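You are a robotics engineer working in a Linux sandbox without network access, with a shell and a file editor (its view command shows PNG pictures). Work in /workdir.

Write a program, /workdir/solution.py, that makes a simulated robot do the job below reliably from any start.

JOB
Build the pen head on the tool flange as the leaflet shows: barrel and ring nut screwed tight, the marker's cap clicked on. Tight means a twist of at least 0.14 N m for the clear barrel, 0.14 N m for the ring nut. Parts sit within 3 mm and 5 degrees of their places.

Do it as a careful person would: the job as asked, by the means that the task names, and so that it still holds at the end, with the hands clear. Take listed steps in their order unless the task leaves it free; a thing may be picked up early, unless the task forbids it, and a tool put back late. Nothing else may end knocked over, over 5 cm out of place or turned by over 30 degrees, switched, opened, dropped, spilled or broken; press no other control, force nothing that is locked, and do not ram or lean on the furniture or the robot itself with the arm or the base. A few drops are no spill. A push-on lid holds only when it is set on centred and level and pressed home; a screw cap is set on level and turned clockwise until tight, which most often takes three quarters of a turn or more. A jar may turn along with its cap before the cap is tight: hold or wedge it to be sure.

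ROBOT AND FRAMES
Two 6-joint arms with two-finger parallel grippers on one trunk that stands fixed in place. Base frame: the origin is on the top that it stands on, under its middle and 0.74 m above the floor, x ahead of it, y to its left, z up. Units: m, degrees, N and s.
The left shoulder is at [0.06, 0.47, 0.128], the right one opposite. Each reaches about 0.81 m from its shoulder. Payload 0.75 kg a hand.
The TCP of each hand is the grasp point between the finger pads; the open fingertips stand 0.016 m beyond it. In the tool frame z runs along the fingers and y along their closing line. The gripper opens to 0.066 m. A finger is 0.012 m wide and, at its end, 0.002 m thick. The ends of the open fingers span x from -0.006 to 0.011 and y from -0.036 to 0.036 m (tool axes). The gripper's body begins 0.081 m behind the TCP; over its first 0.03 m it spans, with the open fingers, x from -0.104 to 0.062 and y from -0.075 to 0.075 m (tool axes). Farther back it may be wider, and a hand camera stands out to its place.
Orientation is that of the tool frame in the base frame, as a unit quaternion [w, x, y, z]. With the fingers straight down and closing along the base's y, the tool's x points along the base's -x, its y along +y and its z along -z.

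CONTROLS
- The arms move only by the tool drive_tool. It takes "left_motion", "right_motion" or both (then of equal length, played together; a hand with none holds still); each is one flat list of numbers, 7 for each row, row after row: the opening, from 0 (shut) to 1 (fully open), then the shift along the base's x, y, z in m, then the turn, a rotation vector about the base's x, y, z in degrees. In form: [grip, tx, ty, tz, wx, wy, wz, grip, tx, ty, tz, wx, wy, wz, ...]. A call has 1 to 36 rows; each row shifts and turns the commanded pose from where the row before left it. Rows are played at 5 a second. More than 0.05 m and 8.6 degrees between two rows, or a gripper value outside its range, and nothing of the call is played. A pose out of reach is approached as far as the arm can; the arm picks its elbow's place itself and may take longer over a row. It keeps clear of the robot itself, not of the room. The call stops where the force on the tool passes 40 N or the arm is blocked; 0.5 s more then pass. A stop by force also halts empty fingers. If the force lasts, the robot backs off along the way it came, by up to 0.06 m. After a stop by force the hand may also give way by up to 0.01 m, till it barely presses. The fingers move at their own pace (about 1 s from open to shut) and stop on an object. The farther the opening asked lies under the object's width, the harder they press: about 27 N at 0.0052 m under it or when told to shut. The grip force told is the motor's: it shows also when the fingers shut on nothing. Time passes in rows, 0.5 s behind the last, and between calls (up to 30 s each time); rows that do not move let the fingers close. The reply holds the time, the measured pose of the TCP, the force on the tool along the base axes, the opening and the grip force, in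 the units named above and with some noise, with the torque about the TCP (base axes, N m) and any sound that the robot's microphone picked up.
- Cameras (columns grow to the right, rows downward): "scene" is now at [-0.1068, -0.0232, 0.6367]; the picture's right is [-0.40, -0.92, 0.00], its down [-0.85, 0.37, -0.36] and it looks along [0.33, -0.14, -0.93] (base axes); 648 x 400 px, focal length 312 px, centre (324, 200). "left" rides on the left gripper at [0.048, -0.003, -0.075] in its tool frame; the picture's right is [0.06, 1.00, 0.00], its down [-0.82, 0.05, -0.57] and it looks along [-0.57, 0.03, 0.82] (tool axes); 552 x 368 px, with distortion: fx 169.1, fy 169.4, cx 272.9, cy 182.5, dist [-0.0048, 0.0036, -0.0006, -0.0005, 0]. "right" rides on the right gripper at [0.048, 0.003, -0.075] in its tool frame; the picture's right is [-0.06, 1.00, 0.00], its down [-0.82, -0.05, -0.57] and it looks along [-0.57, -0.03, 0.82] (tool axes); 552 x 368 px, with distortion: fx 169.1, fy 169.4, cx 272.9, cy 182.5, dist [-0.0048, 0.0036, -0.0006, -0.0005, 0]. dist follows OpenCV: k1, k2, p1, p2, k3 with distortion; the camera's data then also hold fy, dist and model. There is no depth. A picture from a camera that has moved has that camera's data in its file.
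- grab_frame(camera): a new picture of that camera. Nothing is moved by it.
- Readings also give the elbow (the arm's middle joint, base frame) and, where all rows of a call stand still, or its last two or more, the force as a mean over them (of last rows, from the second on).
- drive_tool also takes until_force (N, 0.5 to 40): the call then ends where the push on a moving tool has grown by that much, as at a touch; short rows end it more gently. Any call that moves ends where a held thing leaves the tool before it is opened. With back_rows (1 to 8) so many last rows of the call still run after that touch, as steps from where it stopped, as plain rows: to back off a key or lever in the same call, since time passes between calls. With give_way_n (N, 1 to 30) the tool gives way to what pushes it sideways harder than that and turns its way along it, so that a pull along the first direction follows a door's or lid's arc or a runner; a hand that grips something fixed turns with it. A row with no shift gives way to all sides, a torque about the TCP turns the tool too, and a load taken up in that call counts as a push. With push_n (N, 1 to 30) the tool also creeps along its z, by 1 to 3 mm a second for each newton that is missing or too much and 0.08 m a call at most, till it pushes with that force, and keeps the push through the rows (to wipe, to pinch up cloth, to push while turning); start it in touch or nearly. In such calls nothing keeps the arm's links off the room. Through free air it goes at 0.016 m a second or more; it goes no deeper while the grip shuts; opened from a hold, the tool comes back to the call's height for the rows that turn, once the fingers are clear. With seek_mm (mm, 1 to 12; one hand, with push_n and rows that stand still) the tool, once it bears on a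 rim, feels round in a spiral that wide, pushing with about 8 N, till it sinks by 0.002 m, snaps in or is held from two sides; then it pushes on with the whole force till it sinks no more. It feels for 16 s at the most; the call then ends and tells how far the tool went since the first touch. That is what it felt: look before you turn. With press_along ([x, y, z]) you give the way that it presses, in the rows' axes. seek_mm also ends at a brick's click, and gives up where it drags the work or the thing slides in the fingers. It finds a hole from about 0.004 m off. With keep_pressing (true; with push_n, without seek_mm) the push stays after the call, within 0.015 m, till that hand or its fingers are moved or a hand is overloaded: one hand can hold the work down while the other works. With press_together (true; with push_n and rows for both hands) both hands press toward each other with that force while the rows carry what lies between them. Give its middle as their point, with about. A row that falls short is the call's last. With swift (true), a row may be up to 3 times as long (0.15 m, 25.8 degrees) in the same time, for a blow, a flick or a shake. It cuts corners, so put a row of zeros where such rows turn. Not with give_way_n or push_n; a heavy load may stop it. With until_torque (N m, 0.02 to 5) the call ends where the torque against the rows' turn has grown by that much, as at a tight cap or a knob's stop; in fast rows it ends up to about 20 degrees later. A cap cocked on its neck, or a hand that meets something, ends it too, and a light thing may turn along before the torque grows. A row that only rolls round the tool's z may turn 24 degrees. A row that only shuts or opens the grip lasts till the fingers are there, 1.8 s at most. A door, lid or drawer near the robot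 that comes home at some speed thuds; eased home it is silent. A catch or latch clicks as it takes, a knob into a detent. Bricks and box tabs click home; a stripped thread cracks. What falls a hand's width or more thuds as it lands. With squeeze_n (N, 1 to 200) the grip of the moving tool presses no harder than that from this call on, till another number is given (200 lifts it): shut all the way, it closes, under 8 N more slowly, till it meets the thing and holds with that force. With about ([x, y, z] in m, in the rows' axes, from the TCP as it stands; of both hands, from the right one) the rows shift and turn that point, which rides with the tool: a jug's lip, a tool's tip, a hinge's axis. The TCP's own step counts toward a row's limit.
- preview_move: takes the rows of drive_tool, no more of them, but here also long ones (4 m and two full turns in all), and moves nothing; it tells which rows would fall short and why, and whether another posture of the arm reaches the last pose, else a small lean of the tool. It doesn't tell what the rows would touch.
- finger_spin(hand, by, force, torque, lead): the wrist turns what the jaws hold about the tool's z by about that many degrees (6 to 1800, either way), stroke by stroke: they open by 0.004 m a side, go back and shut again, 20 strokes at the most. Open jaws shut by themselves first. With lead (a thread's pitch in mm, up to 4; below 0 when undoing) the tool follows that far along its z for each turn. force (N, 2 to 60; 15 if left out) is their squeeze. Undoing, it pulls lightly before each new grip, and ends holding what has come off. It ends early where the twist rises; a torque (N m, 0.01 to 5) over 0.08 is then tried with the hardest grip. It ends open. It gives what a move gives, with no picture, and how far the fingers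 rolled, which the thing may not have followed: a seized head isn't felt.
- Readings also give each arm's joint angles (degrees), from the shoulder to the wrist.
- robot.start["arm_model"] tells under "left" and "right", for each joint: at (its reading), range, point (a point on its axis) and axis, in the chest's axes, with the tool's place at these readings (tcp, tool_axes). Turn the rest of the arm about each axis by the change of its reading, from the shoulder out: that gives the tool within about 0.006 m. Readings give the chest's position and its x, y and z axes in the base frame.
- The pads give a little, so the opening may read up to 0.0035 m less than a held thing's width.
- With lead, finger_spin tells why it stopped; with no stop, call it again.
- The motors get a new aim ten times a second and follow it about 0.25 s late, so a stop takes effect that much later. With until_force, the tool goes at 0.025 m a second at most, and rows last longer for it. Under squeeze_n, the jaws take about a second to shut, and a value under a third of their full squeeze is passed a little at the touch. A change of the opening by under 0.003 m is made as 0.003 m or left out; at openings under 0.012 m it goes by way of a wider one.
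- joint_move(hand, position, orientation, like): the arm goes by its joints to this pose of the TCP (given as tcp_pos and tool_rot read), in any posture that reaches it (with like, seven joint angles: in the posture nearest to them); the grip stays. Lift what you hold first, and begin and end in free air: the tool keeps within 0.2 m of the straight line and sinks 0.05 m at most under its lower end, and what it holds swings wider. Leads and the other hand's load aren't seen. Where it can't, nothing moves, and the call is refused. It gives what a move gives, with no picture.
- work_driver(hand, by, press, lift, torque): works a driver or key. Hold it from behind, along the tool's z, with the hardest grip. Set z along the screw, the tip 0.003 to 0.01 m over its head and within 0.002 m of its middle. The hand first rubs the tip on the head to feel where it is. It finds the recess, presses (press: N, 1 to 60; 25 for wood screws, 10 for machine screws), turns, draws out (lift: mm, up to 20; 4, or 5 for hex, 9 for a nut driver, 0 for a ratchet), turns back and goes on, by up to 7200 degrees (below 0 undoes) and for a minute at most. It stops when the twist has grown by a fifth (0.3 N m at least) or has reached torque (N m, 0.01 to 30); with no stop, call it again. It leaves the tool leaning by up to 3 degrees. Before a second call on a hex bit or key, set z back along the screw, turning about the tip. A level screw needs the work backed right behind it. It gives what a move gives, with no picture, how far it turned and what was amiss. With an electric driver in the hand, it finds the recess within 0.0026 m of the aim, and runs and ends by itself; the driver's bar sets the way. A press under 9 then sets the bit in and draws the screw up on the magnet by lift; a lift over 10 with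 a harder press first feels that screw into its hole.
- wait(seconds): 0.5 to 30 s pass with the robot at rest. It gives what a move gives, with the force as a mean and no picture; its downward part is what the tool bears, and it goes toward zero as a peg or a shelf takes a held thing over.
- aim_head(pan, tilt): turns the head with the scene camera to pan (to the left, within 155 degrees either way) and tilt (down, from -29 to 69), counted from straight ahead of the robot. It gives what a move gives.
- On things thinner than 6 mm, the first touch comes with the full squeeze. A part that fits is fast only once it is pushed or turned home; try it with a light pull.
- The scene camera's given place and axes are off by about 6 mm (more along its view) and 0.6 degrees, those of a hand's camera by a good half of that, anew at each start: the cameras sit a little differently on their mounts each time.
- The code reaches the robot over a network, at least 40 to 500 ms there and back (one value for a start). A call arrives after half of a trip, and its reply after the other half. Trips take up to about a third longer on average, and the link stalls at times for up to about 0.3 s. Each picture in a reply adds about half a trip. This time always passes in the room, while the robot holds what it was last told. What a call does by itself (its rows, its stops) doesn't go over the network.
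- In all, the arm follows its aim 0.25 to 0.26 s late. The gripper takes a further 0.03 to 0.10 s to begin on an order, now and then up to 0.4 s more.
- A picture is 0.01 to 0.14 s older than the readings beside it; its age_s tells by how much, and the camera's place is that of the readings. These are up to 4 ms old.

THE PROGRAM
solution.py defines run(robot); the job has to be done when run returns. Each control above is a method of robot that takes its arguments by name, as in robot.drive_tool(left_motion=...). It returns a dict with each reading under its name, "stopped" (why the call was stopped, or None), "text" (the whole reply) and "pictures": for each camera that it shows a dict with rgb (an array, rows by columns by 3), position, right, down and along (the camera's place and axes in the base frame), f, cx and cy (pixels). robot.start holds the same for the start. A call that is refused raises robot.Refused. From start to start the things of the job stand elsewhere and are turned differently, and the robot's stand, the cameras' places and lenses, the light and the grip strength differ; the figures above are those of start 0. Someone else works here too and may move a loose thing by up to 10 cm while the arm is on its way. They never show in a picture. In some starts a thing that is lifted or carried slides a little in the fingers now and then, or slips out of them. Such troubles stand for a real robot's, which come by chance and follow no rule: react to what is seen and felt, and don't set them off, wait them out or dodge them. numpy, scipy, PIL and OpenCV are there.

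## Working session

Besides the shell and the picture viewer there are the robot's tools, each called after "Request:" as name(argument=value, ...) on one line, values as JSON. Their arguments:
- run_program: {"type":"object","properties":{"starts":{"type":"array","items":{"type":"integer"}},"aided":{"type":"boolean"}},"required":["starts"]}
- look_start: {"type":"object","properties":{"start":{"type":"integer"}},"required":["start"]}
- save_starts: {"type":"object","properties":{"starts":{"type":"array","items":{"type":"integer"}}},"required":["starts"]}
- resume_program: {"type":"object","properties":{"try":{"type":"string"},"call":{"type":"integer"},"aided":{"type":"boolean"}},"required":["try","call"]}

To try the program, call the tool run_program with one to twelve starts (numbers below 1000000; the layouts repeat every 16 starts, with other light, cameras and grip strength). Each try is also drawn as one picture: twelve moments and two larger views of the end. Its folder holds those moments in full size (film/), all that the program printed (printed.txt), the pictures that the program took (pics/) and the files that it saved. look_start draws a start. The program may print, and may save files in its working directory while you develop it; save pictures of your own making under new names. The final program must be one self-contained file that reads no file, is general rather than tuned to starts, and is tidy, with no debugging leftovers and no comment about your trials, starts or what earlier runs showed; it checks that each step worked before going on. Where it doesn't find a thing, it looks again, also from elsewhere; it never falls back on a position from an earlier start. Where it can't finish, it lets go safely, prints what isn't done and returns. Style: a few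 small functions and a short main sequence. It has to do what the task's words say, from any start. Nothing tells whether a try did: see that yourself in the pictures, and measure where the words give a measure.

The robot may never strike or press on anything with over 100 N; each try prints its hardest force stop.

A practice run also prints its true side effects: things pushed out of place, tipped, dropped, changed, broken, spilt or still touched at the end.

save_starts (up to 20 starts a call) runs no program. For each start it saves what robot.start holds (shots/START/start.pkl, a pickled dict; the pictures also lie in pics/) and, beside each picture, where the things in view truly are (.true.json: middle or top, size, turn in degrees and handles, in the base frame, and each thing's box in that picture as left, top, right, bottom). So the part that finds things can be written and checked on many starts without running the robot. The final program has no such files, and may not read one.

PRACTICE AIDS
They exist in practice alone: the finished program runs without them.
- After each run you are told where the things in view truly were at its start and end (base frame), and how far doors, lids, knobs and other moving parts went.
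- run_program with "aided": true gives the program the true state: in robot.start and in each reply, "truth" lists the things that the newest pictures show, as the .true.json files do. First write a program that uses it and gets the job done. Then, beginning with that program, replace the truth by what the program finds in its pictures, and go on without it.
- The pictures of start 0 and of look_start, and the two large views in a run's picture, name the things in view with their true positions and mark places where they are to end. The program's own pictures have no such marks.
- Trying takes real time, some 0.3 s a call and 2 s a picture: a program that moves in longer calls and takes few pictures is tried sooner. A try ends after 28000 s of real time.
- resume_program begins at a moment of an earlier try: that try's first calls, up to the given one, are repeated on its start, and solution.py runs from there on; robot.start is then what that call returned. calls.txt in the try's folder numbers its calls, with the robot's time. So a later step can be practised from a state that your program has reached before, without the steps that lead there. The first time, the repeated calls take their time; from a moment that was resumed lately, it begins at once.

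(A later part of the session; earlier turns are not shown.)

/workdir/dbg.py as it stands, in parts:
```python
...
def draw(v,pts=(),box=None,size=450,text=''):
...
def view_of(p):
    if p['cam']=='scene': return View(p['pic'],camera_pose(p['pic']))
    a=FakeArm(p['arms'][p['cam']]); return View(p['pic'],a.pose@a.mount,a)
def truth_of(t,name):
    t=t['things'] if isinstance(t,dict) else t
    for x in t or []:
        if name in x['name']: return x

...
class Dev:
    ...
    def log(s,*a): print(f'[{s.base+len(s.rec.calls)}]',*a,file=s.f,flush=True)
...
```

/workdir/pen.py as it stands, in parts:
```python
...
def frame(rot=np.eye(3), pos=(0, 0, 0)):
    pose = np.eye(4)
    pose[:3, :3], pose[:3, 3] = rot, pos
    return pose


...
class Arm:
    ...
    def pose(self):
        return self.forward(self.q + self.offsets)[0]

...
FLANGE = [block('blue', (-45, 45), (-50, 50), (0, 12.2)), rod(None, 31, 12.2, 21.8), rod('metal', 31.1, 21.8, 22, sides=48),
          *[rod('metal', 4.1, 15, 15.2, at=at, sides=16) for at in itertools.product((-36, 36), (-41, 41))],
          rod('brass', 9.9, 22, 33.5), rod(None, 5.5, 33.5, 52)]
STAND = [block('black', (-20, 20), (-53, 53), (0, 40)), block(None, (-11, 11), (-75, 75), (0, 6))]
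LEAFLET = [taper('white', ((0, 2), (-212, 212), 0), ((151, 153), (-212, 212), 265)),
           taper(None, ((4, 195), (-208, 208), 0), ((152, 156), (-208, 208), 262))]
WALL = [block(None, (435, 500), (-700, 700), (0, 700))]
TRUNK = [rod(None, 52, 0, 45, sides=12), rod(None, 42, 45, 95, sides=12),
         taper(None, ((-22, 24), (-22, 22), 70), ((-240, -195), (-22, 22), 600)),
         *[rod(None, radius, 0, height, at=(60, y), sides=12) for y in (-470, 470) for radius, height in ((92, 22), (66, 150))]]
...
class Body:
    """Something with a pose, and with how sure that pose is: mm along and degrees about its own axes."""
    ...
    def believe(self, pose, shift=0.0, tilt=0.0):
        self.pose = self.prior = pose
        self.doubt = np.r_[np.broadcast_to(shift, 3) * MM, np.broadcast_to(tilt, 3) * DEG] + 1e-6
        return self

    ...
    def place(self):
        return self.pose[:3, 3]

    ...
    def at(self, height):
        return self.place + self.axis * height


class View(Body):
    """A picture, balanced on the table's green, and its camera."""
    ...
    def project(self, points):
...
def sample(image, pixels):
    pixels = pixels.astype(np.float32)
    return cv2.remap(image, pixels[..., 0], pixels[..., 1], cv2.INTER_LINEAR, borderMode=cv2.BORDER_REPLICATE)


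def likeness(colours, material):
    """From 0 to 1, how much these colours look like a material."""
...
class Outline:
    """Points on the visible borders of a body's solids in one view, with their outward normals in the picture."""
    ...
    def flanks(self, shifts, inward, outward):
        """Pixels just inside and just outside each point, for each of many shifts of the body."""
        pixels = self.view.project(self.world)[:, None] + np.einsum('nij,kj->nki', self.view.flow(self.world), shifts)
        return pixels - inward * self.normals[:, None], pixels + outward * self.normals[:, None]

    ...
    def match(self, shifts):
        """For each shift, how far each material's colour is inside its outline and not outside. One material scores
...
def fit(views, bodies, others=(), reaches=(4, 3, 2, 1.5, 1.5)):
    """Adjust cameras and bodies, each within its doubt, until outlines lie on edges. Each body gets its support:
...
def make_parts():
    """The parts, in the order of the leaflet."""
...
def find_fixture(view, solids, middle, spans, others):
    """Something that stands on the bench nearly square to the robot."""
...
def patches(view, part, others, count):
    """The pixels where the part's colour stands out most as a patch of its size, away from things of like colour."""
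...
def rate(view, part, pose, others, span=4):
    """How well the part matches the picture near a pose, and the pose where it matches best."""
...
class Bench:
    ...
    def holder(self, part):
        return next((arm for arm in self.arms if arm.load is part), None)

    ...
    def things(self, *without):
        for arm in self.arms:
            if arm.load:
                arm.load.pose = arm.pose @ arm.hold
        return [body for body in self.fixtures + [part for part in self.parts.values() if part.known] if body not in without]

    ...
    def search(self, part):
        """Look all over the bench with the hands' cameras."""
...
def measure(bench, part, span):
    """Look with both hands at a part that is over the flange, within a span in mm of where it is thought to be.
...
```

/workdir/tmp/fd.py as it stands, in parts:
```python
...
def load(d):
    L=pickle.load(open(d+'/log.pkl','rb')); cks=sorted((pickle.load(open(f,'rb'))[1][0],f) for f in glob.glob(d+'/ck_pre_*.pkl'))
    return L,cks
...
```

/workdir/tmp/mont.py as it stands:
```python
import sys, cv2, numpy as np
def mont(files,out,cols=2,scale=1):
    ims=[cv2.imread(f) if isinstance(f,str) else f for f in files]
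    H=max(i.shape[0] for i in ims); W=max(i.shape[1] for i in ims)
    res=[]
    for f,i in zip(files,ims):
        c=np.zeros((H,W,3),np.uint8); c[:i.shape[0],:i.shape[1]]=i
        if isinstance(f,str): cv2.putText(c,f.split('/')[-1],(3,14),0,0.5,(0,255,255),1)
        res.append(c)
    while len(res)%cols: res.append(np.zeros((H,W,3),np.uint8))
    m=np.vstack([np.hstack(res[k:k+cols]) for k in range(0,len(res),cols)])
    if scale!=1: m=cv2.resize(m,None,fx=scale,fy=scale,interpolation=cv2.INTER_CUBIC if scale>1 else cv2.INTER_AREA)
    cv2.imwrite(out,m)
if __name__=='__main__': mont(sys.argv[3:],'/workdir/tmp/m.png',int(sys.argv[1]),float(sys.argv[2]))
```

```bash
cd /workdir && cat tmp/sh.sh tmp/pics.py; sh tmp/sh.sh 042_start219 165 260 | cut -c1-170 | head -50
```

```text
# sh.sh RUN from to [width] [exclude]
awk -v a=$2 -v b=$3 -F'[][]' '$2>=a && $2<=b' /workdir/runs/$1/out.txt | grep -vE "${5:-settle True|MARK|glide True|TROUBLE}" | cut -c1-${4:-150}
import sys; sys.path.insert(0,'/workdir')
from dbg import *
# pics.py RUN call... : pictures taken at these calls
L=pickle.load(open(last(sys.argv[1])+'/log.pkl','rb'))
ims=[]
for p in L['pics']:
    if str(p['call']) in sys.argv[2:]:
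        im=np.ascontiguousarray(p['pic']['rgb'][:,:,::-1]); im=cv2.copyMakeBorder(im,0,400-im.shape[0],0,648-im.shape[1],0); cv2.putText(im,f"{p['call']} {p['cam']}",(3,14),0,0.5,(0,255,255),1); ims.append(im)
mont(ims,'/workdir/tmp/m.png',min(len(ims),int(os.environ.get('C',2))))
[167] hand_over  left
[169]     DROP barrel [150.  66. 193.] yaw110 pitch35
[171] PRINT Setback: the barrel slipped out of the fingers.
[171] back_off 
[176] locate  barrel
[177]     find nut [ -71.  -143.7    0.1] ax[0. 0.] T[ -71.3 -142.    -0.1] t0
[177]     find barrel [  27.8 -223.7   18.5] ax[-46.3  33.7] T[120.1 -76.4  24.7] t100
[177]     find bush [-147.   -55.7    0.1] ax[0. 0.] T[-145.3  -54.    -0.1] t0
[179]     begin look at the barrel: right n2 [ 115. -297.  144.] yaw270 pitch25
[182]     begin look at the barrel: right n2 [  38. -227.  144.] yaw180 pitch25
[185]     identify 0.36
[185]     examine barrel n8 [-108.6 -177.7   80.1] ax[35.8  7.2] z-0.77 T[ 48.4 -53.3  61.5] t100
[185] pick  barrel
[188]     begin take the barrel: right n3 [  41. -202.   62.] yaw11 pitch20
[189] PRINT Setback: the barrel is no longer where it was seen.
[189] back_off 
[194] locate  barrel
[195]     find nut [ -71.  -143.7    0.1] ax[0. 0.] T[ -71.3 -142.    -0.1] t0
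[195]     find barrel [  27.8 -224.7   18.5] ax[-46.3  33.7] T[120.1 -76.4  24.7] t100
[195]     find bush [-147.   -56.7    0.1] ax[0. 0.] T[-145.3  -54.    -0.1] t0
[198]     begin look at the barrel: right n3 [ 115. -298.  144.] yaw270 pitch25
[201]     begin look at the barrel: right n2 [  38. -228.  144.] yaw180 pitch25
[204]     identify 0.35
[204]     examine barrel n9 [  46.2 -168.4   23.5] ax[-56.6   0.8] z-0.16 T[129.1 -47.7  31. ] t100
[204] pick  barrel
[209]     begin take the barrel: right n5 [ 117. -197.   25.] yaw179 pitch30
[210]   fit15 barrel s0.73 [  47.4 -169.4   24. ] ax[-56.5   1.4] T[129.  -48.3  31. ] t100
[212]     begin take the barrel: right n2 [ 118. -197.   25.] yaw179 pitch30
[214] PRINT Setback: the barrel is no longer where it was seen.
[214] back_off 
[221] locate  barrel
[222]     find nut [ -71.  -143.7    0.1] ax[0. 0.] T[ -71.3 -142.    -0.1] t0
[222]     find barrel [  27.8 -224.7   18.5] ax[-46.3  33.7] T[120.1 -76.4  24.7] t100
[222]     find bush [-148.   -55.7    0.1] ax[0. 0.] T[-145.3  -54.    -0.1] t0
[225]     begin look at the barrel: right n3 [ 115. -298.  144.] yaw270 pitch25
[228]     begin look at the barrel: right n2 [  38. -228.  144.] yaw180 pitch25
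[231]     identify 0.26
[231] PRINT Setback: the barrel is not where it was seen.
[231] back_off 
[233] locate  barrel
[234]     find nut [ -72.  -143.7    0.1] ax[0. 0.] T[ -71.3 -142.    -0.1] t0
[234]     find barrel [  27.8 -224.7   18.5] ax[-46.3  33.7] T[120.1 -76.4  24.7] t100
[234]     find bush [-147.   -55.7    0.1] ax[0. 0.] T[-145.3  -54.    -0.1] t0
[236]     begin look at the barrel: right n2 [ 115. -298.  144.] yaw270 pitch25
[239]     begin look at the barrel: right n2 [  38. -228.  144.] yaw180 pitch25
[242]     identify 0.23
[242] PRINT Setback: the barrel is not where it was seen.
[242] back_off 
[244] locate  barrel
[245]     find nut [ -71.  -143.7    0.1] ax[0. 0.] T[ -71.3 -142.    -0.1] t0
```

```bash
cd /workdir && sh tmp/sh.sh 042_start221 470 900 | grep -v -E "settle|glide|fit" | cut -c1-150 | head -90
```

```text
[471] hand_over  right
[474]     DROP barrel [126. -23. 179.] yaw128 pitch-20
[476] PRINT Setback: the barrel slipped out of the fingers.
[476] back_off 
[481] locate  barrel
[482]     find nut [ 38.3 106.9   0.1] ax[0. 0.] T[ 37.7 106.   -0.1] t0
[482]     find barrel [ 95.2 101.9  18.5] ax[-11.9  56. ] T[ 96.1 102.1  18.7] t92
[482]     find bush [ 150.3 -251.     0.1] ax[0. 0.] T[ 146.7 -249.    -0.1] t0
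[485]     begin look at the barrel: left n3 [204. 192. 142.] yaw90 pitch25
[488]     begin look at the barrel: left n2 [133. 119. 142.] yaw180 pitch25
[491]     identify 0.46
[491]     examine barrel n9 [ 90.8 103.5  15.8] ax[-9.1 56.5] z-0.04 T[ 93.6 101.7  19.2] t92
[491] pick  barrel
[494]     begin take the barrel: left n3 [204. 122.  24.] yaw99 pitch10
[497]     begin take the barrel: left n2 [204. 122.  22.] yaw101 pitch10
[507]     close_on left w0.0293 F21.4
[512] hand_over  left
[514]     begin hand the barrel over: left n2 [141.  59. 210.] yaw248 pitch-38
[517]     begin hand the barrel over: right n3 [120.  20. 231.] yaw240 pitch49
[536]     close_on right w0.0293 F21.0
[540] set_in  right
[542]     begin set the barrel in: right n2 [121. -31. 119.] yaw202 pitch-0
[545]     begin watch: left n3 [ 92.  75. 185.] yaw105 pitch35
[548] pass_gate  right  
[559]     SEEK [ 6.1 -4.4 70.8] ax[-0.5  0.7]  it sank and bears again, or is held fro
[559]     drive right EVENT  stopped in row 3 (right hand): it sank and bears again, or is held from two sides; the commanded pose is now the measured
[563] pass_gate  right  
[586] screw  right barrel
[594]     close_on right w0.0337 F20.8
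[595]     twist 165 got 164.0 m0.05 w0.0295 
[601]     close_on right w0.0296 F21.5
[602]     twist 165 got 164.6 m0.03 w0.0296 
[607] PRINT Setback: the fingers missed the barrel.
[607] back_off 
[620] locate  barrel
[622]     begin watch: left n2 [121.  59. 187.] yaw90 pitch35
[625]     begin watch: right n3 [ 121. -121.  187.] yaw270 pitch35
[627]     is_on_flange False
[632]     find nut [ 38.3 106.9   0.1] ax[0. 0.] T[ 37.7 106.   -0.1] t0
[632]     find barrel [  64.  -120.1   18.5] ax[-56.   11.9] T[  63.6 -118.4   18.7] t92
[632]     find bush [ 149.3 -251.     0.1] ax[0. 0.] T[ 146.7 -249.    -0.1] t0
[634]     begin look at the barrel: right n2 [  60. -142.  147.] yaw180 pitch25
[638]     begin look at the barrel: right n3 [ 138. -193.  158.] yaw270 pitch15
[641]     identify 1.01
[641]     examine barrel n9 [  63.8 -121.8   15.7] ax[-55.3  15.1] z0.01 T[  62.9 -121.2   16.3] t92
[641] pick  barrel
[645]     begin take the barrel: right n4 [ 132. -138.   26.] yaw345 pitch-10
[648]     begin take the barrel: right n2 [ 132. -139.   26.] yaw345 pitch-10
[663]     close_on right w0.0291 F21.2
[667] hand_over  right
[669]     begin hand the barrel over: right n2 [141.  59. 210.] yaw259 pitch43
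[672]     begin hand the barrel over: left n3 [153.  98. 235.] yaw246 pitch-40
[683]     close_on left w0.029 F21.1
[687] set_in  left
[689]     begin set the barrel in: left n2 [123. -32. 119.] yaw150 pitch-0
[692]     begin watch: right n3 [ 121. -161.  185.] yaw270 pitch35
[695] PRINT Setback: the plunger has left its place.
[695] back_off 
[706] put_down  left
[708]     begin put the barrel down: left n2 [ 60. 118.  94.] yaw90 pitch-0
[722] locate  plunger
[725]     begin watch: left n3 [121.  59. 140.] yaw90 pitch35
[727]     begin watch: right n2 [ 121. -121.  140.] yaw270 pitch35
[729]     is_on_flange False
[734]     find nut [ 38.3 106.9   0.1] ax[0. 0.] T[ 37.7 106.   -0.1] t0
[734]     find barrel NOT FOUND
[734]     find bush [ 149.3 -251.     0.1] ax[0. 0.] T[ 146.7 -249.    -0.1] t0
[734]     find plunger [-56.7  -9.1  10.4] ax[ -0.  -57.3] T[-55.3  -8.9  10. ] t91
[737]     begin look at the plunger: right n3 [ 66. -70.  72.] yaw270 pitch25
[742]     begin look at the plunger: right n4 [ 82. -50.  72.] yaw0 pitch25
[747]     identify 1.13
[747]     examine plunger n13 [-55.2  -9.6  10.4] ax[ -0.  -57.3] z0.00 T[-55.3  -8.9  10. ] t91
[747] pick  plunger
[750]     begin take the plunger: right n3 [ 71. -53.  19.] yaw180 pitch-20
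[753]     begin take the plunger: right n2 [ 71. -52.  17.] yaw180 pitch-20
[767]     close_on right w0.0231 F21.1
[771] put_down  right
[773]     begin put the plunger down: right n2 [  21. -158.   23.] yaw240 pitch-0
[787] locate  plunger
[790]     find nut [ 38.3 106.9   0.1] ax[0. 0.] T[ 37.7 106.   -0.1] t0
[790]     find barrel NOT FOUND
[790]     find bush [ 150.3 -251.     0.1] ax[0. 0.] T[ 146.7 -249.    -0.1] t0
[790]     find plunger [ -91.3 -136.1   10.4] ax[-49.6  28.6] T[ -90.9 -134.    10. ] t90
[793]     begin look at the plunger: right n3 [  21. -179.   72.] yaw270 pitch25
[798]     begin look at the plunger: right n4 [  37. -159.   72.] yaw0 pitch25
[803]     identify 1.49
[803]     examine plunger n13 [-111.8 -122.8   10.4] ax[ 49.6 -28.6] z0.00 T[-111.7 -122.    10. ] t90
[803] pick  plunger
[807]     begin take the plunger: right n4 [  23. -162.   20.] yaw330 pitch30
[810]     begin take the plunger: right n2 [  23. -162.   20.] yaw329 pitch30
```

```bash
cd /workdir && sh tmp/sh.sh 042_start221 540 610 190 'MARK|TROUBLE'; python3 - <<'EOF'
import sys; sys.path.insert(0,'/workdir')
from dbg import *
L=pickle.load(open('/workdir/runs/042_start221/log.pkl','rb'))
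for p in L['pics']:
    if 465<p['call']<640: print(p['call'],p['cam'],*[f"{t['name'].split()[-1]}{[round(x*1000) for x in t['centre']]}t{t['tilt']}" for t in p['truth'] or [] if t['name'].split()[-1] in('spring','plunger','barrel')])
EOF
```

```text
[540] set_in  right
[542]     begin set the barrel in: right n2 [121. -31. 119.] yaw202 pitch-0
[545]     begin watch: left n3 [ 92.  75. 185.] yaw105 pitch35
[547]   fit29 barrel s0.79 [  2.4  -3.4 104. ] ax[-1.7  0.2] T[  2.1  -3.2 105. ] t1 flange s0.93
[547]   fit30 barrel s0.81 [  2.2  -3.6 103.9] ax[-1.2  0.6] T[  1.7  -3.5 105. ] t1 flange s0.93
[548] pass_gate  right  
[551]     glide True n3 gap[-0.2 -0.3 -0.2] f[0.7, 1.4, 0.9] foot 85.2
[552]     settle True n1 gap[-0.  -0.   0.6] 0.6
[554]   fit31 barrel s0.73 [-0.4 -0.8 83. ] ax[0.3 0.5] T[-0.5 -0.5 84. ] t1 flange s0.92
[554]   fit32 barrel s0.77 [-0.6 -0.9 82.8] ax[0.7 0.8] T[-0.9 -0.7 84. ] t1 flange s0.92
[558]     glide False n4 gap[ -0.4   1.4 -11. ] f[0.9, -4.2, 0.8] foot 77.0
[559]     SEEK [ 6.1 -4.4 70.8] ax[-0.5  0.7]  it sank and bears again, or is held fro
[559]     drive right EVENT  stopped in row 3 (right hand): it sank and bears again, or is held from two sides; the commanded pose is now the measured one
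[563]     settle False n4 gap[-1.7 -0.  -1.2] 0.3
[563] pass_gate  right  
[569]     glide True n6 gap[0.9 0.2 0.4] f[-1.5, 6.5, -0.6] foot 37.6
[571]     settle True n2 gap[ 0.2 -0.2 -0.6] 0.2
[573]   fit33 barrel s0.17 [ 0.4  3.9 34.6] ax[-0.  -0.1] T[-8.3 -2.9 49. ] t21 flange s0.79
[573]   fit34 barrel s0.24 [ 0.1  3.2 34.8] ax[0.3 1.8] T[-8.6 -4.5 49. ] t21 flange s0.79
[579]     settle True n6 gap[0.3 0.3 0.2] 0.5
[581]   fit35 barrel s0.17 [-0.2  0.5 33. ] ax[-0.3 -0.3] T[-9.  -7.7 51. ] t20 flange s0.79
[581]   fit36 barrel s0.20 [-0.2  0.8 31.8] ax[ 0.1 -0.7] T[-9.4 -7.4 51. ] t20 flange s0.78
[586]     glide True n5 gap[ 0.2  0.6 -1.1] f[-1.2, -1.8, -3.5] foot 23.6
[586] screw  right barrel
[593]     settle True n2 gap[ 0.3 -0.5 -0.1] 0.4
[594]     close_on right w0.0337 F20.8
[595]     twist 165 got 164.0 m0.05 w0.0295 
[600]     settle True n3 gap[0.1 1.  1. ] 0.3
[601]     close_on right w0.0296 F21.5
[602]     twist 165 got 164.6 m0.03 w0.0296 
[606]     settle True n2 gap[-0.6  0.9 -0.2] 0.3
[607] PRINT Setback: the fingers missed the barrel.
[607] back_off 
[608]     glide True n0 gap[0. 0. 0.] f[1.7, -1.1, -0.3]
482 scene spring[117, -31, 44]t0 plunger[120, -35, 68]t0 barrel[203, 121, 17]t92
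486 left spring[117, -31, 44]t0 plunger[120, -35, 68]t0 barrel[203, 121, 17]t92
489 left spring[117, -31, 44]t0 plunger[120, -35, 68]t0 barrel[203, 121, 17]t92
495 left spring[117, -31, 44]t0 plunger[120, -35, 68]t0 barrel[203, 121, 17]t92
500 left spring[117, -31, 44]t0 plunger[120, -35, 68]t0 barrel[203, 121, 17]t92
518 right spring[117, -31, 44]t0 plunger[120, -35, 68]t0 barrel[142, 47, 204]t50
519 left spring[117, -31, 44]t0 plunger[120, -35, 68]t0 barrel[142, 47, 204]t50
522 right spring[117, -31, 44]t0 plunger[120, -35, 68]t0 barrel[141, 47, 205]t50
523 left spring[117, -31, 44]t0 plunger[120, -35, 68]t0 barrel[141, 47, 205]t50
546 left spring[117, -31, 44]t0 plunger[120, -35, 68]t0 barrel[118, -33, 155]t1
547 right spring[117, -31, 44]t0 plunger[120, -35, 68]t0 barrel[118, -33, 155]t1
548 left spring[117, -31, 44]t0 plunger[120, -35, 68]t0 barrel[118, -33, 156]t1
553 left spring[117, -31, 44]t0 plunger[120, -35, 68]t0 barrel[117, -30, 134]t1
554 right spring[117, -31, 44]t0 plunger[120, -35, 68]t0 barrel[117, -30, 134]t1
572 left spring[118, -30, 45]t9 plunger[62, -51, 10]t91 barrel[109, -33, 99]t21
573 right spring[118, -30, 45]t9 plunger[62, -51, 10]t91 barrel[109, -33, 99]t21
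580 left spring[117, -30, 44]t0 plunger[62, -51, 10]t91 barrel[108, -38, 101]t20
581 right spring[117, -30, 44]t0 plunger[62, -51, 10]t91 barrel[108, -38, 101]t20
626 left spring[117, -29, 44]t0 plunger[62, -51, 10]t91 barrel[132, -138, 17]t92
627 right spring[117, -29, 44]t0 plunger[62, -51, 10]t91 barrel[132, -138, 17]t92
632 scene spring[117, -29, 44]t0 plunger[62, -51, 10]t91 barrel[132, -138, 17]t92
635 right spring[117, -29, 44]t0 plunger[62, -51, 10]t91 barrel[132, -138, 17]t92
639 right spring[117, -29, 44]t0 plunger[62, -51, 10]t91 barrel[132, -138, 17]t92
```

```bash
cd /workdir && cat > tmp/sup.py <<'EOF'
import sys,glob,re,collections,numpy as np
D=collections.defaultdict(list)
for d in sorted(sum([glob.glob('/workdir/runs/'+g) for g in sys.argv[1:]],[])):
    T=open(d+'/out.txt').read().split('\n'); ph=''; prev=None
    for l in T:
        m=re.match(r'\[\d+\] (\w+)',l)
        if m and m[1] not in('MARK','PRINT'): ph=m[1]
        m=re.search(r'\[(\d+)\]\s+fit\d+ (\w+) s([\d.]+) \[(.*?)\] ax\[(.*?)\] T\[(.*?)\] t(\d+) flange',l)
        if m and ph in('set_in','pass_gate'):
            cur=(int(m[1]),m[2],float(m[3]),np.array(m[4].split(),float),np.array(m[6].split(),float),int(m[7]))
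            if prev and prev[0]==cur[0]: D[m[2]].append((max(prev[2],cur[2]),np.linalg.norm((cur[3]-cur[4])[:2]),cur[5],d.split('/')[-1],cur[0])); prev=None
            else: prev=cur
for k,v in D.items():
    v.sort(); print(k,len(v),np.percentile([x[0] for x in v],[5,25,50]).round(2))
    print('   ',*[f'{s:.2f}/e{e:.1f}/t{t}({r[:3]}_{r[9:]}@{c})' for s,e,t,r,c in v[:7]])
    print('    worst err',*[f'{s:.2f}/e{e:.1f}/t{t}({r[:3]}_{r[9:]}@{c})' for s,e,t,r,c in sorted(v,key=lambda x:-x[1])[:4]])
EOF
python3 tmp/sup.py '039_*' '040_*' '042_*' '029_*' '03[2-8]_*'
```

```text
Traceback (most recent call last):
  File "/workdir/tmp/sup.py", line 4, in <module>
    T=open(d+'/out.txt').read().split('\n'); ph=''; prev=None
      ~~~~^^^^^^^^^^^^^^
FileNotFoundError: [Errno 2] No such file or directory: '/workdir/runs/033_start2/out.txt'
```

```bash
cd /workdir && sed -i "s#^    T=open#    if not glob.glob(d+'/out.txt'): continue\n    T=open#" tmp/sup.py && python3 tmp/sup.py '039_*' '040_*' '042_*' '029_*' '03[2-8]_*'
```

```text
marker 97 [0.47 0.53 0.56]
    0.45/e0.8/t1(039_42@390) 0.45/e2.1/t1(042_220@575) 0.46/e1.0/t1(042_223@369) 0.46/e1.4/t1(042_220@565) 0.47/e1.6/t1(039_108@366) 0.47/e1.7/t1(040_210@577) 0.48/e0.3/t0(039_107@390)
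    worst err 0.48/e2.5/t1(042_220@555) 0.56/e2.4/t0(037_0@738) 0.60/e2.3/t1(037_0@723) 0.45/e2.1/t1(042_220@575)
plunger 76 [0.59 0.64 0.66]
    0.57/e0.7/t0(042_212@311) 0.58/e0.6/t1(042_216@306) 0.59/e0.6/t0(039_102@112) 0.59/e0.6/t0(042_212@323) 0.59/e0.8/t1(039_112@120) 0.59/e0.9/t1(039_104@136) 0.59/e1.0/t0(040_204@208)
    worst err 0.65/e239.5/t0(040_208@449) 0.66/e236.7/t0(040_208@461) 0.71/e1.8/t1(039_104@124) 0.63/e1.7/t1(039_114@128)
barrel 118 [0.73 0.78 0.8 ]
    0.20/e12.3/t20(042_221@581) 0.24/e11.6/t21(042_221@573) 0.70/e0.8/t2(039_112@195) 0.72/e0.3/t0(042_220@382) 0.73/e0.8/t0(039_101@246) 0.73/e0.9/t2(039_112@201) 0.73/e0.9/t0(042_220@412)
    worst err 0.20/e12.3/t20(042_221@581) 0.24/e11.6/t21(042_221@573) 0.80/e2.1/t3(039_105@228) 0.79/e1.5/t2(040_201@243)
bush 80 [0.69 0.74 0.79]
    0.67/e1.1/t0(040_209@560) 0.68/e1.1/t1(039_103@591) 0.69/e0.6/t0(039_42@460) 0.69/e0.6/t1(039_103@601) 0.69/e0.7/t0(039_42@478) 0.70/e1.3/t1(042_216@636) 0.70/e1.5/t1(042_216@615)
    worst err 0.80/e1.8/t1(039_105@442) 0.82/e1.8/t1(039_105@426) 0.70/e1.5/t1(042_216@615) 0.85/e1.5/t1(042_218@590)
nut 76 [0.76 0.81 0.83]
    0.68/e0.2/t1(039_102@553) 0.69/e0.1/t0(039_102@541) 0.75/e0.5/t1(042_223@636) 0.75/e1.0/t1(039_103@695) 0.76/e0.6/t1(042_222@556) 0.76/e0.8/t1(042_222@575) 0.77/e0.4/t0(042_220@816)
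    worst err 0.82/e1.9/t1(039_104@533) 0.82/e1.5/t1(042_216@693) 0.88/e1.4/t1(042_215@963) 0.81/e1.4/t0(042_216@710)
cap 49 [0.64 0.66 0.69]
    0.62/e1.9/t1(039_107@722) 0.64/e2.0/t0(039_107@716) 0.64/e2.1/t0(042_222@692) 0.65/e0.9/t1(039_104@674) 0.65/e1.0/t0(039_104@684) 0.65/e1.4/t0(039_108@678) 0.65/e1.4/t1(042_218@829)
    worst err 0.71/e2.7/t0(039_112@633) 0.68/e2.7/t1(040_209@1370) 0.69/e2.6/t0(039_114@657) 0.70/e2.5/t0(039_103@814)
```

```bash
cd /workdir && sh tmp/sh.sh 040_start208 380 520 170 'MARK|TROUBLE|settle|glide' | head -40
```

```text
[385]     close_on left w0.0196 F33.0
[390] put_down  left
[392]     begin put the plunger down: left n2 [147. 148.  19.] yaw120 pitch-45
[409] locate  plunger
[412]     find nut [-103.6 -101.7    0.1] ax[0. 0.] T[-104.3  -99.    -0.1] t0
[412]     find barrel [102.5 -13.4  18.5] ax[-38.3 -42.6] T[101.1 -12.9  18.7] t92
[412]     find bush [ -86.6 -195.7    0.1] ax[0. 0.] T[ -87.3 -191.    -0.1] t0
[412]     find plunger [ 23.8 185.9   0. ] ax[0. 0.] T[-121.3  204.    -0.1] t0
[415]     begin look at the plunger: left n3 [144. 174.  70.] yaw90 pitch25
[418]     begin look at the plunger: left n2 [129. 159.  70.] yaw180 pitch25
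[421]     identify 1.42
[421]     examine plunger n9 [ 21.9 185.7   0. ] ax[0. 0.] z1.00 T[-121.3  204.    -0.1] t0
[421] pick  plunger
[424]     begin take the plunger: left n3 [143. 156.  27.] yaw100 pitch-0
[425]   fit15 plunger s0.61 [ 22.  185.8  -0.7] ax[-0.  0.] T[-121.3  204.    -0. ] t0
[427]     begin take the plunger: left n2 [143. 157.  26.] yaw100 pitch-0
[430]   fit16 plunger s0.62 [ 21.6 185.8  -1.1] ax[-0.  0.] T[-121.3  204.    -0. ] t0
[435]     close_on left w0.0195 F33.0
[441] set_in  left
[445]     begin set the plunger in: left n4 [122. -28.  84.] yaw150 pitch0
[447]     begin watch: right n2 [ 121. -137.  131.] yaw270 pitch35
[449]   fit17 plunger s0.59 [ 0.6 -2.8 76.2] ax[-0.3  0.6] T[-121.2  203.9   -0. ] t0 flange s0.87
[449]   fit18 plunger s0.65 [ 0.8 -3.  76.8] ax[-3.2  2.5] T[-120.6  203.5   -0. ] t0 flange s0.87
[449] pass_gate  left  
[461]   fit19 plunger s0.57 [-0.5  0.1 59.8] ax[ 0.4 -0.2] T[-121.4  204.    -0. ] t0 flange s0.87
[461]   fit20 plunger s0.66 [-0.3  0.  60.3] ax[-2.6  1.3] T[-120.8  203.7   -0. ] t0 flange s0.87
[468] rise  left plunger
[471] inspect  left plunger
[473]     begin watch: right n2 [ 121. -117.  139.] yaw270 pitch35
[475]   fit21 plunger s0.62 [-0.3  0.7 55.6] ax[-0. -0.] T[-0.3  0.  56. ] t0 flange s0.88
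[475]   fit22 plunger s0.66 [ 0.2  1.  55.8] ax[-2.3 -0.8] T[ 0.2  0.2 56. ] t0 flange s0.88
[475]     is_on_flange True
[479] locate  barrel
[480]     find nut [-103.6 -101.7    0.1] ax[0. 0.] T[-104.3  -99.    -0.1] t0
[480]     find barrel [102.5 -13.4  18.5] ax[-38.3 -42.6] T[101.1 -12.9  18.7] t92
[480]     find bush [ -86.6 -195.7    0.1] ax[0. 0.] T[ -87.3 -191.    -0.1] t0
[480] pick  barrel
[483]     begin take the barrel: right n3 [200. -67.  27.] yaw228 pitch-0
[484]   fit23 barrel s0.63 [100.7 -11.9  17.7] ax[-37.  -43.5] T[100.  -12.   20.6] t92
[486]     begin take the barrel: right n2 [199. -66.  25.] yaw230 pitch-0
```

```bash
cd /workdir && sh tmp/sh.sh 042_start221 850 1110 150 'MARK|TROUBLE|settle|glide|fit|find nut|find bush|back_off' | head -50; python3 tmp/pics.py 042_start221 734
```

```text
[851] locate  plunger
[854]     find barrel NOT FOUND
[854]     find plunger [ -99.6 -144.7   10.4] ax[-14.8  55.3] T[-100.2 -139.6   10. ] t91
[857]     begin look at the plunger: right n3 [  20. -182.   72.] yaw270 pitch25
[860]     begin look at the plunger: right n2 [  36. -162.   72.] yaw0 pitch25
[865]     identify 0.91
[865]     examine plunger n11 [ -90.1 -128.4   10.4] ax[-57.3   0. ] z0.00 T[ -91.2 -128.    10. ] t91
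[865] pick  plunger
[868]     begin take the plunger: right n3 [  12. -159.   19.] yaw180 pitch40
[871]     begin take the plunger: right n2 [  13. -159.   19.] yaw180 pitch40
[881]     close_on right w0.0196 F21.4
[885] put_down  right
[887]     begin put the plunger down: right n2 [   8. -160.   21.] yaw0 pitch-38
[902] locate  plunger
[905]     find barrel NOT FOUND
[905]     find plunger [-103.9 -131.7    0. ] ax[0. 0.] T[-105.3 -128.    -0.1] t0
[908]     begin look at the plunger: right n3 [  18. -181.   73.] yaw270 pitch25
[911]     begin look at the plunger: right n2 [  35. -161.   73.] yaw0 pitch25
[916]     identify 1.57
[916]     examine plunger n11 [-104.  -129.4    0. ] ax[0. 0.] z1.00 T[-105.3 -128.    -0.1] t0
[916] pick  plunger
[919]     begin take the plunger: right n3 [  16. -158.   27.] yaw280 pitch-0
[922]     begin take the plunger: right n2 [  16. -159.   27.] yaw280 pitch-0
[931]     close_on right w0.02 F20.9
[935] set_in  right
[939]     begin set the plunger in: right n4 [121. -31.  84.] yaw210 pitch-0
[941]     begin watch: left n2 [121.  79. 131.] yaw90 pitch35
[943] pass_gate  right  
[954] rise  right plunger
[957] inspect  right plunger
[959]     begin watch: left n2 [121.  79. 139.] yaw90 pitch35
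[961]     is_on_flange True
[965] locate  barrel
[966]     find barrel NOT FOUND
[966] search  barrel
[969]     find barrel [  12.2 -122.3   42.5] ax[ 0.  57.3] T[-58.3 105.   51.7] t0
[974]     begin look at the barrel: right n3 [  96. -170.  171.] yaw240 pitch25
[977]     begin look at the barrel: right n2 [ 200. -140.  171.] yaw330 pitch25
[980]     identify 0.14
[980] PRINT Setback: the barrel is not where it was seen.
[982] locate  barrel
[983]     find barrel NOT FOUND
[983] search  barrel
[986]     find barrel [ 58.4 130.9  18.5] ax[-56.  -11.9] T[ -9.4 165.4  51.7] t0
[990]     begin look at the barrel: left n2 [129. 162. 142.] yaw90 pitch25
[993]     begin look at the barrel: left n2 [ 58.  89. 142.] yaw180 pitch25
[996]     identify 1.03
[996]     examine barrel n8 [-59.6 155.4  -0. ] ax[0. 0.] z1.00 T[-58.3 155.    0. ] t0
[996] pick  barrel
[999]     begin take the barrel: left n3 [ 61. 123.  97.] yaw90 pitch-0
```

View /workdir/tmp/m.png

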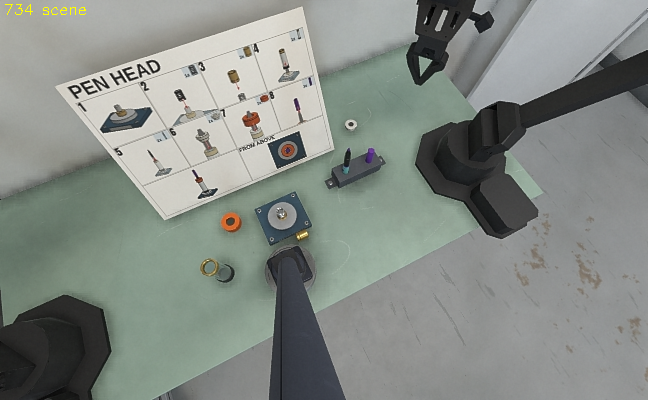

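```bash
cd /workdir && sh tmp/sh.sh 042_start221 996 1110 150 'MARK|TROUBLE|settle True|glide True|find nut|find bush' | head -24; cat tmp/lp.py tmp/ex.py
```

```text
[996]     identify 1.03
[996]     examine barrel n8 [-59.6 155.4  -0. ] ax[0. 0.] z1.00 T[-58.3 155.    0. ] t0
[996] pick  barrel
[999]     begin take the barrel: left n3 [ 61. 123.  97.] yaw90 pitch-0
[1000] PRINT Setback: the barrel is no longer where it was seen.
[1000] back_off 
[1011] locate  barrel
[1012]     find barrel NOT FOUND
[1012] search  barrel
[1015]     find barrel [ 49.9 154.3  18.5] ax[-49.6 -28.6] T[-15.  180.   51.7] t0
[1020]     begin look at the barrel: left n3 [126. 171. 142.] yaw90 pitch25
[1023]     begin look at the barrel: left n2 [ 55.  97. 142.] yaw180 pitch25
[1026]     identify 0.96
[1026]     examine barrel n9 [-59.8 156.1  -0. ] ax[0. 0.] z1.00 T[-58.3 155.    0. ] t0
[1026] pick  barrel
[1029]     begin take the barrel: left n3 [ 62. 123.  97.] yaw110 pitch-0
[1030] PRINT Setback: the barrel is no longer where it was seen.
[1030] back_off 
[1041] locate  barrel
[1042]     find barrel NOT FOUND
[1042] search  barrel
[1045]     find barrel [ 42.9 161.3  18.5] ax[-49.6 -28.6] T[-15.  180.   51.7] t0
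[1050]     begin look at the barrel: left n3 [119. 178. 142.] yaw90 pitch25
[1053]     begin look at the barrel: left n2 [ 48. 104. 142.] yaw180 pitch25
import sys; sys.path[:0]=['/workdir']
from dbg import *
L=pickle.load(open(last(sys.argv[1])+'/log.pkl','rb'))
lo,hi=int(sys.argv[2]),int(sys.argv[3]); name=sys.argv[4]; half=int(sys.argv[5]) if len(sys.argv)>5 else 50
ims=[]
for p in L['pics']:
    if lo<=p['call']<=hi:
        v=view_of(p); t=truth_of(p['truth'],name)
        if not t: continue
        c=v.project(np.array(t['centre']))
        ims.append(draw(v,[],box=(*c,half),size=380,text=f"{p['call']} {p['cam']}"))
n=min(len(ims),4); ims+= [ims[0]*0]*(-len(ims)%n)
cv2.imwrite('tmp/m.png',np.vstack([np.hstack(ims[i:i+n]) for i in range(0,len(ims),n)]))
import sys; sys.path[:0]=['/workdir']
from dbg import *
def examines(run):
    d=last(run); L=pickle.load(open(d+'/log.pkl','rb'))
    for sn in L['snaps']:
        if sn['fn']!='examine': continue
        b,(part,)=pickle.loads(sn['state'])
        for p in pen.make_parts():
            b.parts[p.name].__dict__.update({k:v for k,v in p.__dict__.items() if k not in('pose','prior','known','doubt','mishaps','is_set_in','is_upset')})
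        ps=L['pics'][sn['pic']:sn['pic']+2]
        if len(ps)<2 or any(p['cam']=='scene' for p in ps): continue
        t=truth_of(ps[1]['truth'],'ink' if part.name=='marker' else part.name)
        off=b.flange.place-[0.1173,truth_of(L['start_truth'],'ink')['centre'][1]+0.17,0]
        yield sn['call'],b,part,[view_of(p) for p in ps],t,off
if __name__=='__main__':
  for call,b,part,views,t,off in examines(sys.argv[1]):
    if call<int(sys.argv[2]): continue
    print(call,part.name,part.place,t['centre']+off,t['tilt'])
    for v in views: print([(v.on_level(px,0.008)*1000).round() for px in patches(v,part,b.things(part),5)])
    s,q=identify(views,part,b.things(part)); print(s,q[:3,3]*1000,q[:3,2]); break
```

```bash
cd /workdir && cat > tmp/t1.py <<'EOF'
import sys; sys.path[:0]=['/workdir']
from dbg import *
L=pickle.load(open('/workdir/runs/042_start221/log.pkl','rb'))
sn=[s for s in L['snaps'] if s['fn']=='refine' and s['call']==999][0]
b,(arm,part)=pickle.loads(sn['state']); part=b.parts['barrel']
part.solids=[p for p in make_parts() if p.name=='barrel'][0].solids
ims=[]
for call in (1000,1012,996-2):
    p=[p for p in L['pics'] if p['call']==call]
    if not p: continue
    p=p[0]; v=view_of(p)
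    if p['cam']=='scene': v.believe(v.pose@b.head_mount)
    others=b.things(part)
    s,q=rate(v,part,part.pose,others,10); print(call,s,q[:3,3])
    B=Body(part.solids,q); o=Outline(v,B,[B,*others],through=())
    inner,outer=(sample(v.image,px) for px in o.flanks(np.zeros((1,3)),1.3,2))
    for m in set(o.materials): own=o.materials==m; print('  ',m,own.sum(),likeness(inner[own],m).mean().round(2),likeness(outer[own],m).mean().round(2))
    ims.append(draw(v,[v.project(o.world),patches(v,part,others,8)],box=(*v.project(part.at(0.07)),70 if p['cam']!='scene' else 30),size=450))
cv2.imwrite('tmp/m.png',np.hstack(ims))
EOF
python3 tmp/t1.py
```

```text
1000 0.2687579721467108 [0.06 0.12 0.  ]
   clear 28 0.0 0.0
   brass 63 0.51 0.03
   black 35 0.48 0.07
1012 0.6547807711071707 [0.06 0.13 0.  ]
   clear 18 0.11 0.0
   brass 28 0.59 0.0
   black 22 0.61 0.0
994 0.8174014934471288 [0.06 0.12 0.  ]
   clear 68 0.27 0.03
   brass 76 0.5 0.0
   black 57 0.76 0.06
```

View /workdir/tmp/m.png

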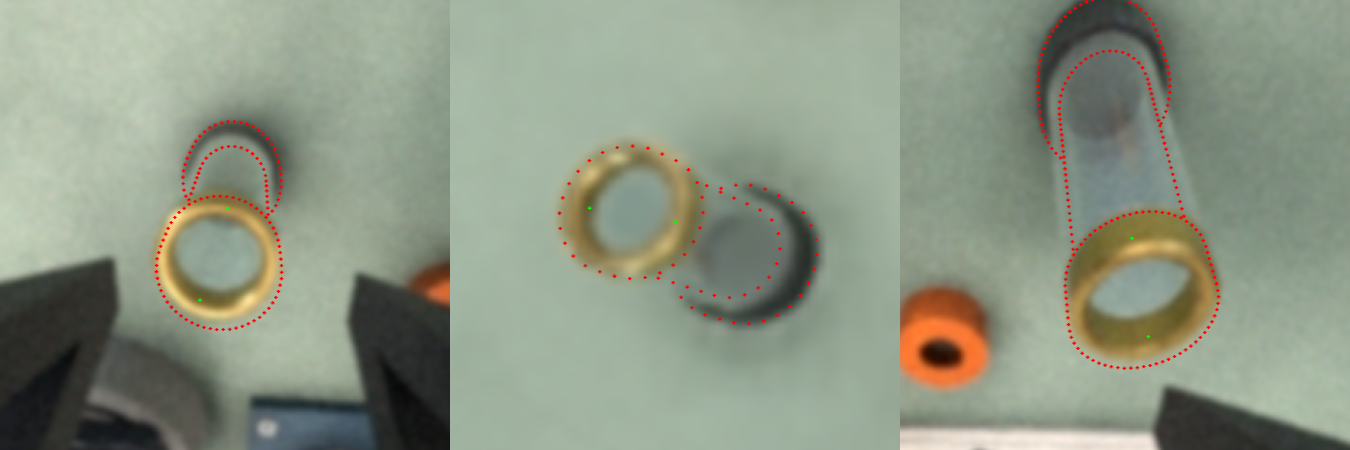

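```bash
cd /workdir && tail -12 runs/042_start221/out.txt | cut -c1-150; python3 - <<'EOF'
import sys; sys.path[:0]=['/workdir']
from dbg import *
ims=[]
for run,call in (('042_start212',380),('042_start219',177)):
    L=pickle.load(open(f'/workdir/runs/{run}/log.pkl','rb'))
    p=[p for p in L['pics'] if p['call']>=call-3 and p['cam']=='scene'][0]; v=view_of(p); t=truth_of(p['truth'],'barrel')
    ims.append(draw(v,[],box=(*v.project(np.array(t['centre'])),70),size=600))
cv2.imwrite('tmp/m.png',np.hstack(ims))
EOF
```

```text
[1107] PRINT Setback: the left hand cannot reach [0.07 0.14 0.27].
[1107] back_off 
[1108]   TROUBLE in back_off : the left hand cannot reach [0.07 0.14 0.27]
[1108] PRINT Setback: the left hand cannot reach [0.07 0.14 0.27].
[1108] back_off 
[1109]   TROUBLE in back_off : the left hand cannot reach [0.07 0.14 0.27]
[1109] PRINT Setback: the left hand cannot reach [0.07 0.14 0.27].
[1109] back_off 
[1110]   TROUBLE in back_off : the left hand cannot reach [0.07 0.14 0.27]
[1110] PRINT Stopped: the left hand cannot reach [0.07 0.14 0.27].
[1110] PRINT Not fitted: barrel, marker, bush, nut, cap
[1110] END real 1297s cpu 291s
```

View /workdir/tmp/m.png

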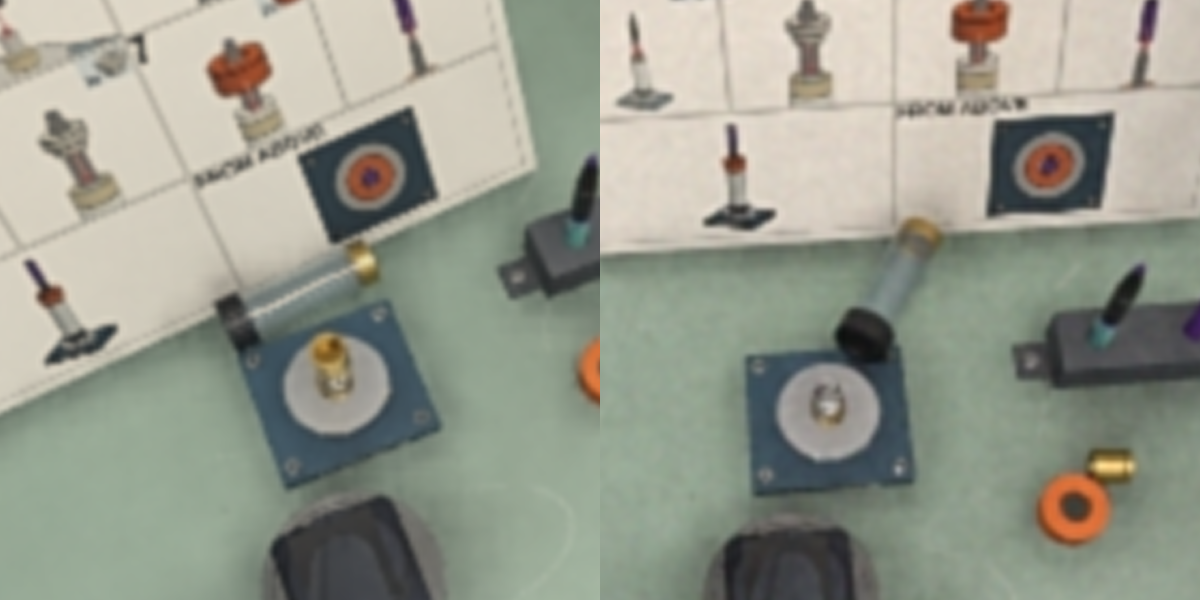

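```bash
cd /workdir && grep -c "sight_flange FAILED" runs/0{39,40,42}_*/out.txt | grep -v ":0"; cat > tmp/t2.py <<'EOF'
import sys,os; os.environ['OMP_NUM_THREADS']=os.environ['OPENBLAS_NUM_THREADS']='1'; sys.path[:0]=['/workdir']
from dbg import *
from multiprocessing import Pool
def one(d):
    cv2.setNumThreads(0)
    L=pickle.load(open(d+'/log.pkl','rb')); p=[p for p in L['pics'] if p['cam']=='scene'][0]; view=view_of(p); fx=[Body(TRUNK+WALL,frame())]
    fl=find_fixture(view,FLANGE,(0.14,0,0),(100,160,0),fx); st=find_fixture(view,STAND,(0.14,-0.2,0),(100,120,0),[fl,*fx]); le=find_fixture(view,LEAFLET,(0.25,0,0),(90,150,0),[fl,st,*fx])
    out=[fl.support,st.support,le.support]
    # plunger check
    res=[]
    for c in L['pics']:
        if c['tag'] in('set_in',) and c['cam']!='scene':
            t=truth_of(c['truth'],'barrel'); 
    return d.split('/')[-1],np.round(out,2),L['start']['head pan, tilt']
R=Pool(2).map(one,sorted(glob.glob('/workdir/runs/039_*')+glob.glob('/workdir/runs/04[02]_*')))
S=np.array([r[1] for r in R]); print(np.sort(S,0)[:5],np.median(S,0)); print(np.array([r[2] for r in R]).T.round())
EOF
time python3 tmp/t2.py
```

```text
[[0.87 0.53 0.45]
 [0.92 0.56 0.45]
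 [0.94 0.57 0.46]
 [0.95 0.58 0.46]
 [0.95 0.58 0.46]] [0.98 0.62 0.64]
[[ 14.  10.  -1. -11. -21.  -2.  16.  -3. -19.   5. -15.  -2.  16. -11.   4.  -2.  -1. -23.  17.  -6. -12. -26.   3. -21. -23. -15.   3.  13.   1. -18. -21.  -5.  -2. -26.  10.  -3.]
 [ 65.  69.  72.  69.  69.  69.  69.  67.  66.  62.  66.  68.  69.  69.  66.  69.  65.  65.  69.  66.  69.  69.  72.  67.  69.  67.  62.  69.  69.  64.  69.  69.  67.  69.  69.  69.]]
real	0m36.046s
user	1m0.066s
sys	0m3.378s
```

```bash
cd /workdir && cat > tmp/t3.py <<'EOF'
import sys,os; os.environ['OMP_NUM_THREADS']=os.environ['OPENBLAS_NUM_THREADS']='1'; sys.path[:0]=['/workdir']
from dbg import *
from multiprocessing import Pool
def one(d):
    cv2.setNumThreads(0); out=[]
    L=pickle.load(open(d+'/log.pkl','rb'))
    for sn in L['snaps']:
        if sn['fn']!='measure': continue
        b,(part,span)=pickle.loads(sn['state'])
        if part.name!='barrel' or span!=6 or not b.holder(part): continue
        ps=L['pics'][sn['pic']:sn['pic']+2]
        for a,p in zip(b.arms,ps): a.look=lambda a=a,p=p: View(p['pic'],a.pose@a.mount,a)
        views=measure(b,part,6); v=views[b.arms.index(b.holder(part).twin)]; pl=b.parts['plunger']
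        s,q=rate(v,pl,frame(pos=b.flange.at(pl.seat)),b.things(pl),8); t=truth_of(ps[0]['truth'],'plunger'); m=truth_of(L['start_truth'],'ink')
        tt=(np.array(t['centre'][:2])-[0.1173,m['centre'][1]+0.17])*1000 if t else None
        out.append((d.split('/')[-1],round(s,2),((q[:2,3]-b.flange.place[:2])*1000).round(1),tt))
    return out
R=sum(Pool(2).map(one,sorted(glob.glob('/workdir/runs/039_*')+glob.glob('/workdir/runs/04[02]_*'))),[])
print(len(R))
for r in sorted(R,key=lambda r:r[1])[:5]+sorted(R,key=lambda r:-np.linalg.norm(r[2]))[:8]: print(*r)
EOF
time python3 tmp/t3.py
```

```text
32
042_start221 -0.24 [ 8. -5.] [-55.3 -21. ]
039_start101 1.0 [-3. -4.] [-0.3 -1. ]
040_start211 1.01 [-3. -3.] [-1.3  1. ]
039_start42 1.1 [ 0. -0.] [0.7 1. ]
039_start108 1.13 [ 0. -0.] [ 0.7 -1. ]
042_start221 -0.24 [ 8. -5.] [-55.3 -21. ]
039_start101 1.0 [-3. -4.] [-0.3 -1. ]
042_start221 1.21 [ 2. -4.] [ 2.7 -5. ]
040_start211 1.01 [-3. -3.] [-1.3  1. ]
039_start103 1.29 [1. 3.] [0.7 2. ]
040_start202 1.16 [0. 3.] [-1.3  1. ]
040_start204 1.19 [0. 3.] [-0.3  2. ]
039_start74 1.29 [1. 2.] [0.7 1. ]
real	0m11.469s
user	0m18.536s
sys	0m1.463s
```

```bash
cd /workdir && python3 - <<'EOF'
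s=open('tmp/t3.py').read()
s=s.replace("b.things(pl),8); t=","b.things(pl),8); fit([v],[pl.believe(q,(3,3,0.2))],b.things(pl),reaches=(3,2,1.5,1.5)); q=pl.pose; t=")
open('tmp/t3.py','w').write(s)
EOF
python3 tmp/t3.py | tail -8
```

```text
042_start221 -0.24 [ 7.8 -2.1] [-55.3 -21. ]
042_start221 1.21 [ 1.3 -5.8] [ 2.7 -5. ]
039_start103 1.29 [0.6 2.8] [0.7 2. ]
040_start204 1.19 [0.1 2.5] [-0.3  2. ]
039_start101 1.0 [-1.3 -2.1] [-0.3 -1. ]
040_start202 1.16 [-0.   2.4] [-1.3  1. ]
039_start100 1.41 [-0.3  1.7] [-0.3  1. ]
042_start223 1.21 [-1.7 -0.2] [-1.3  0. ]
```

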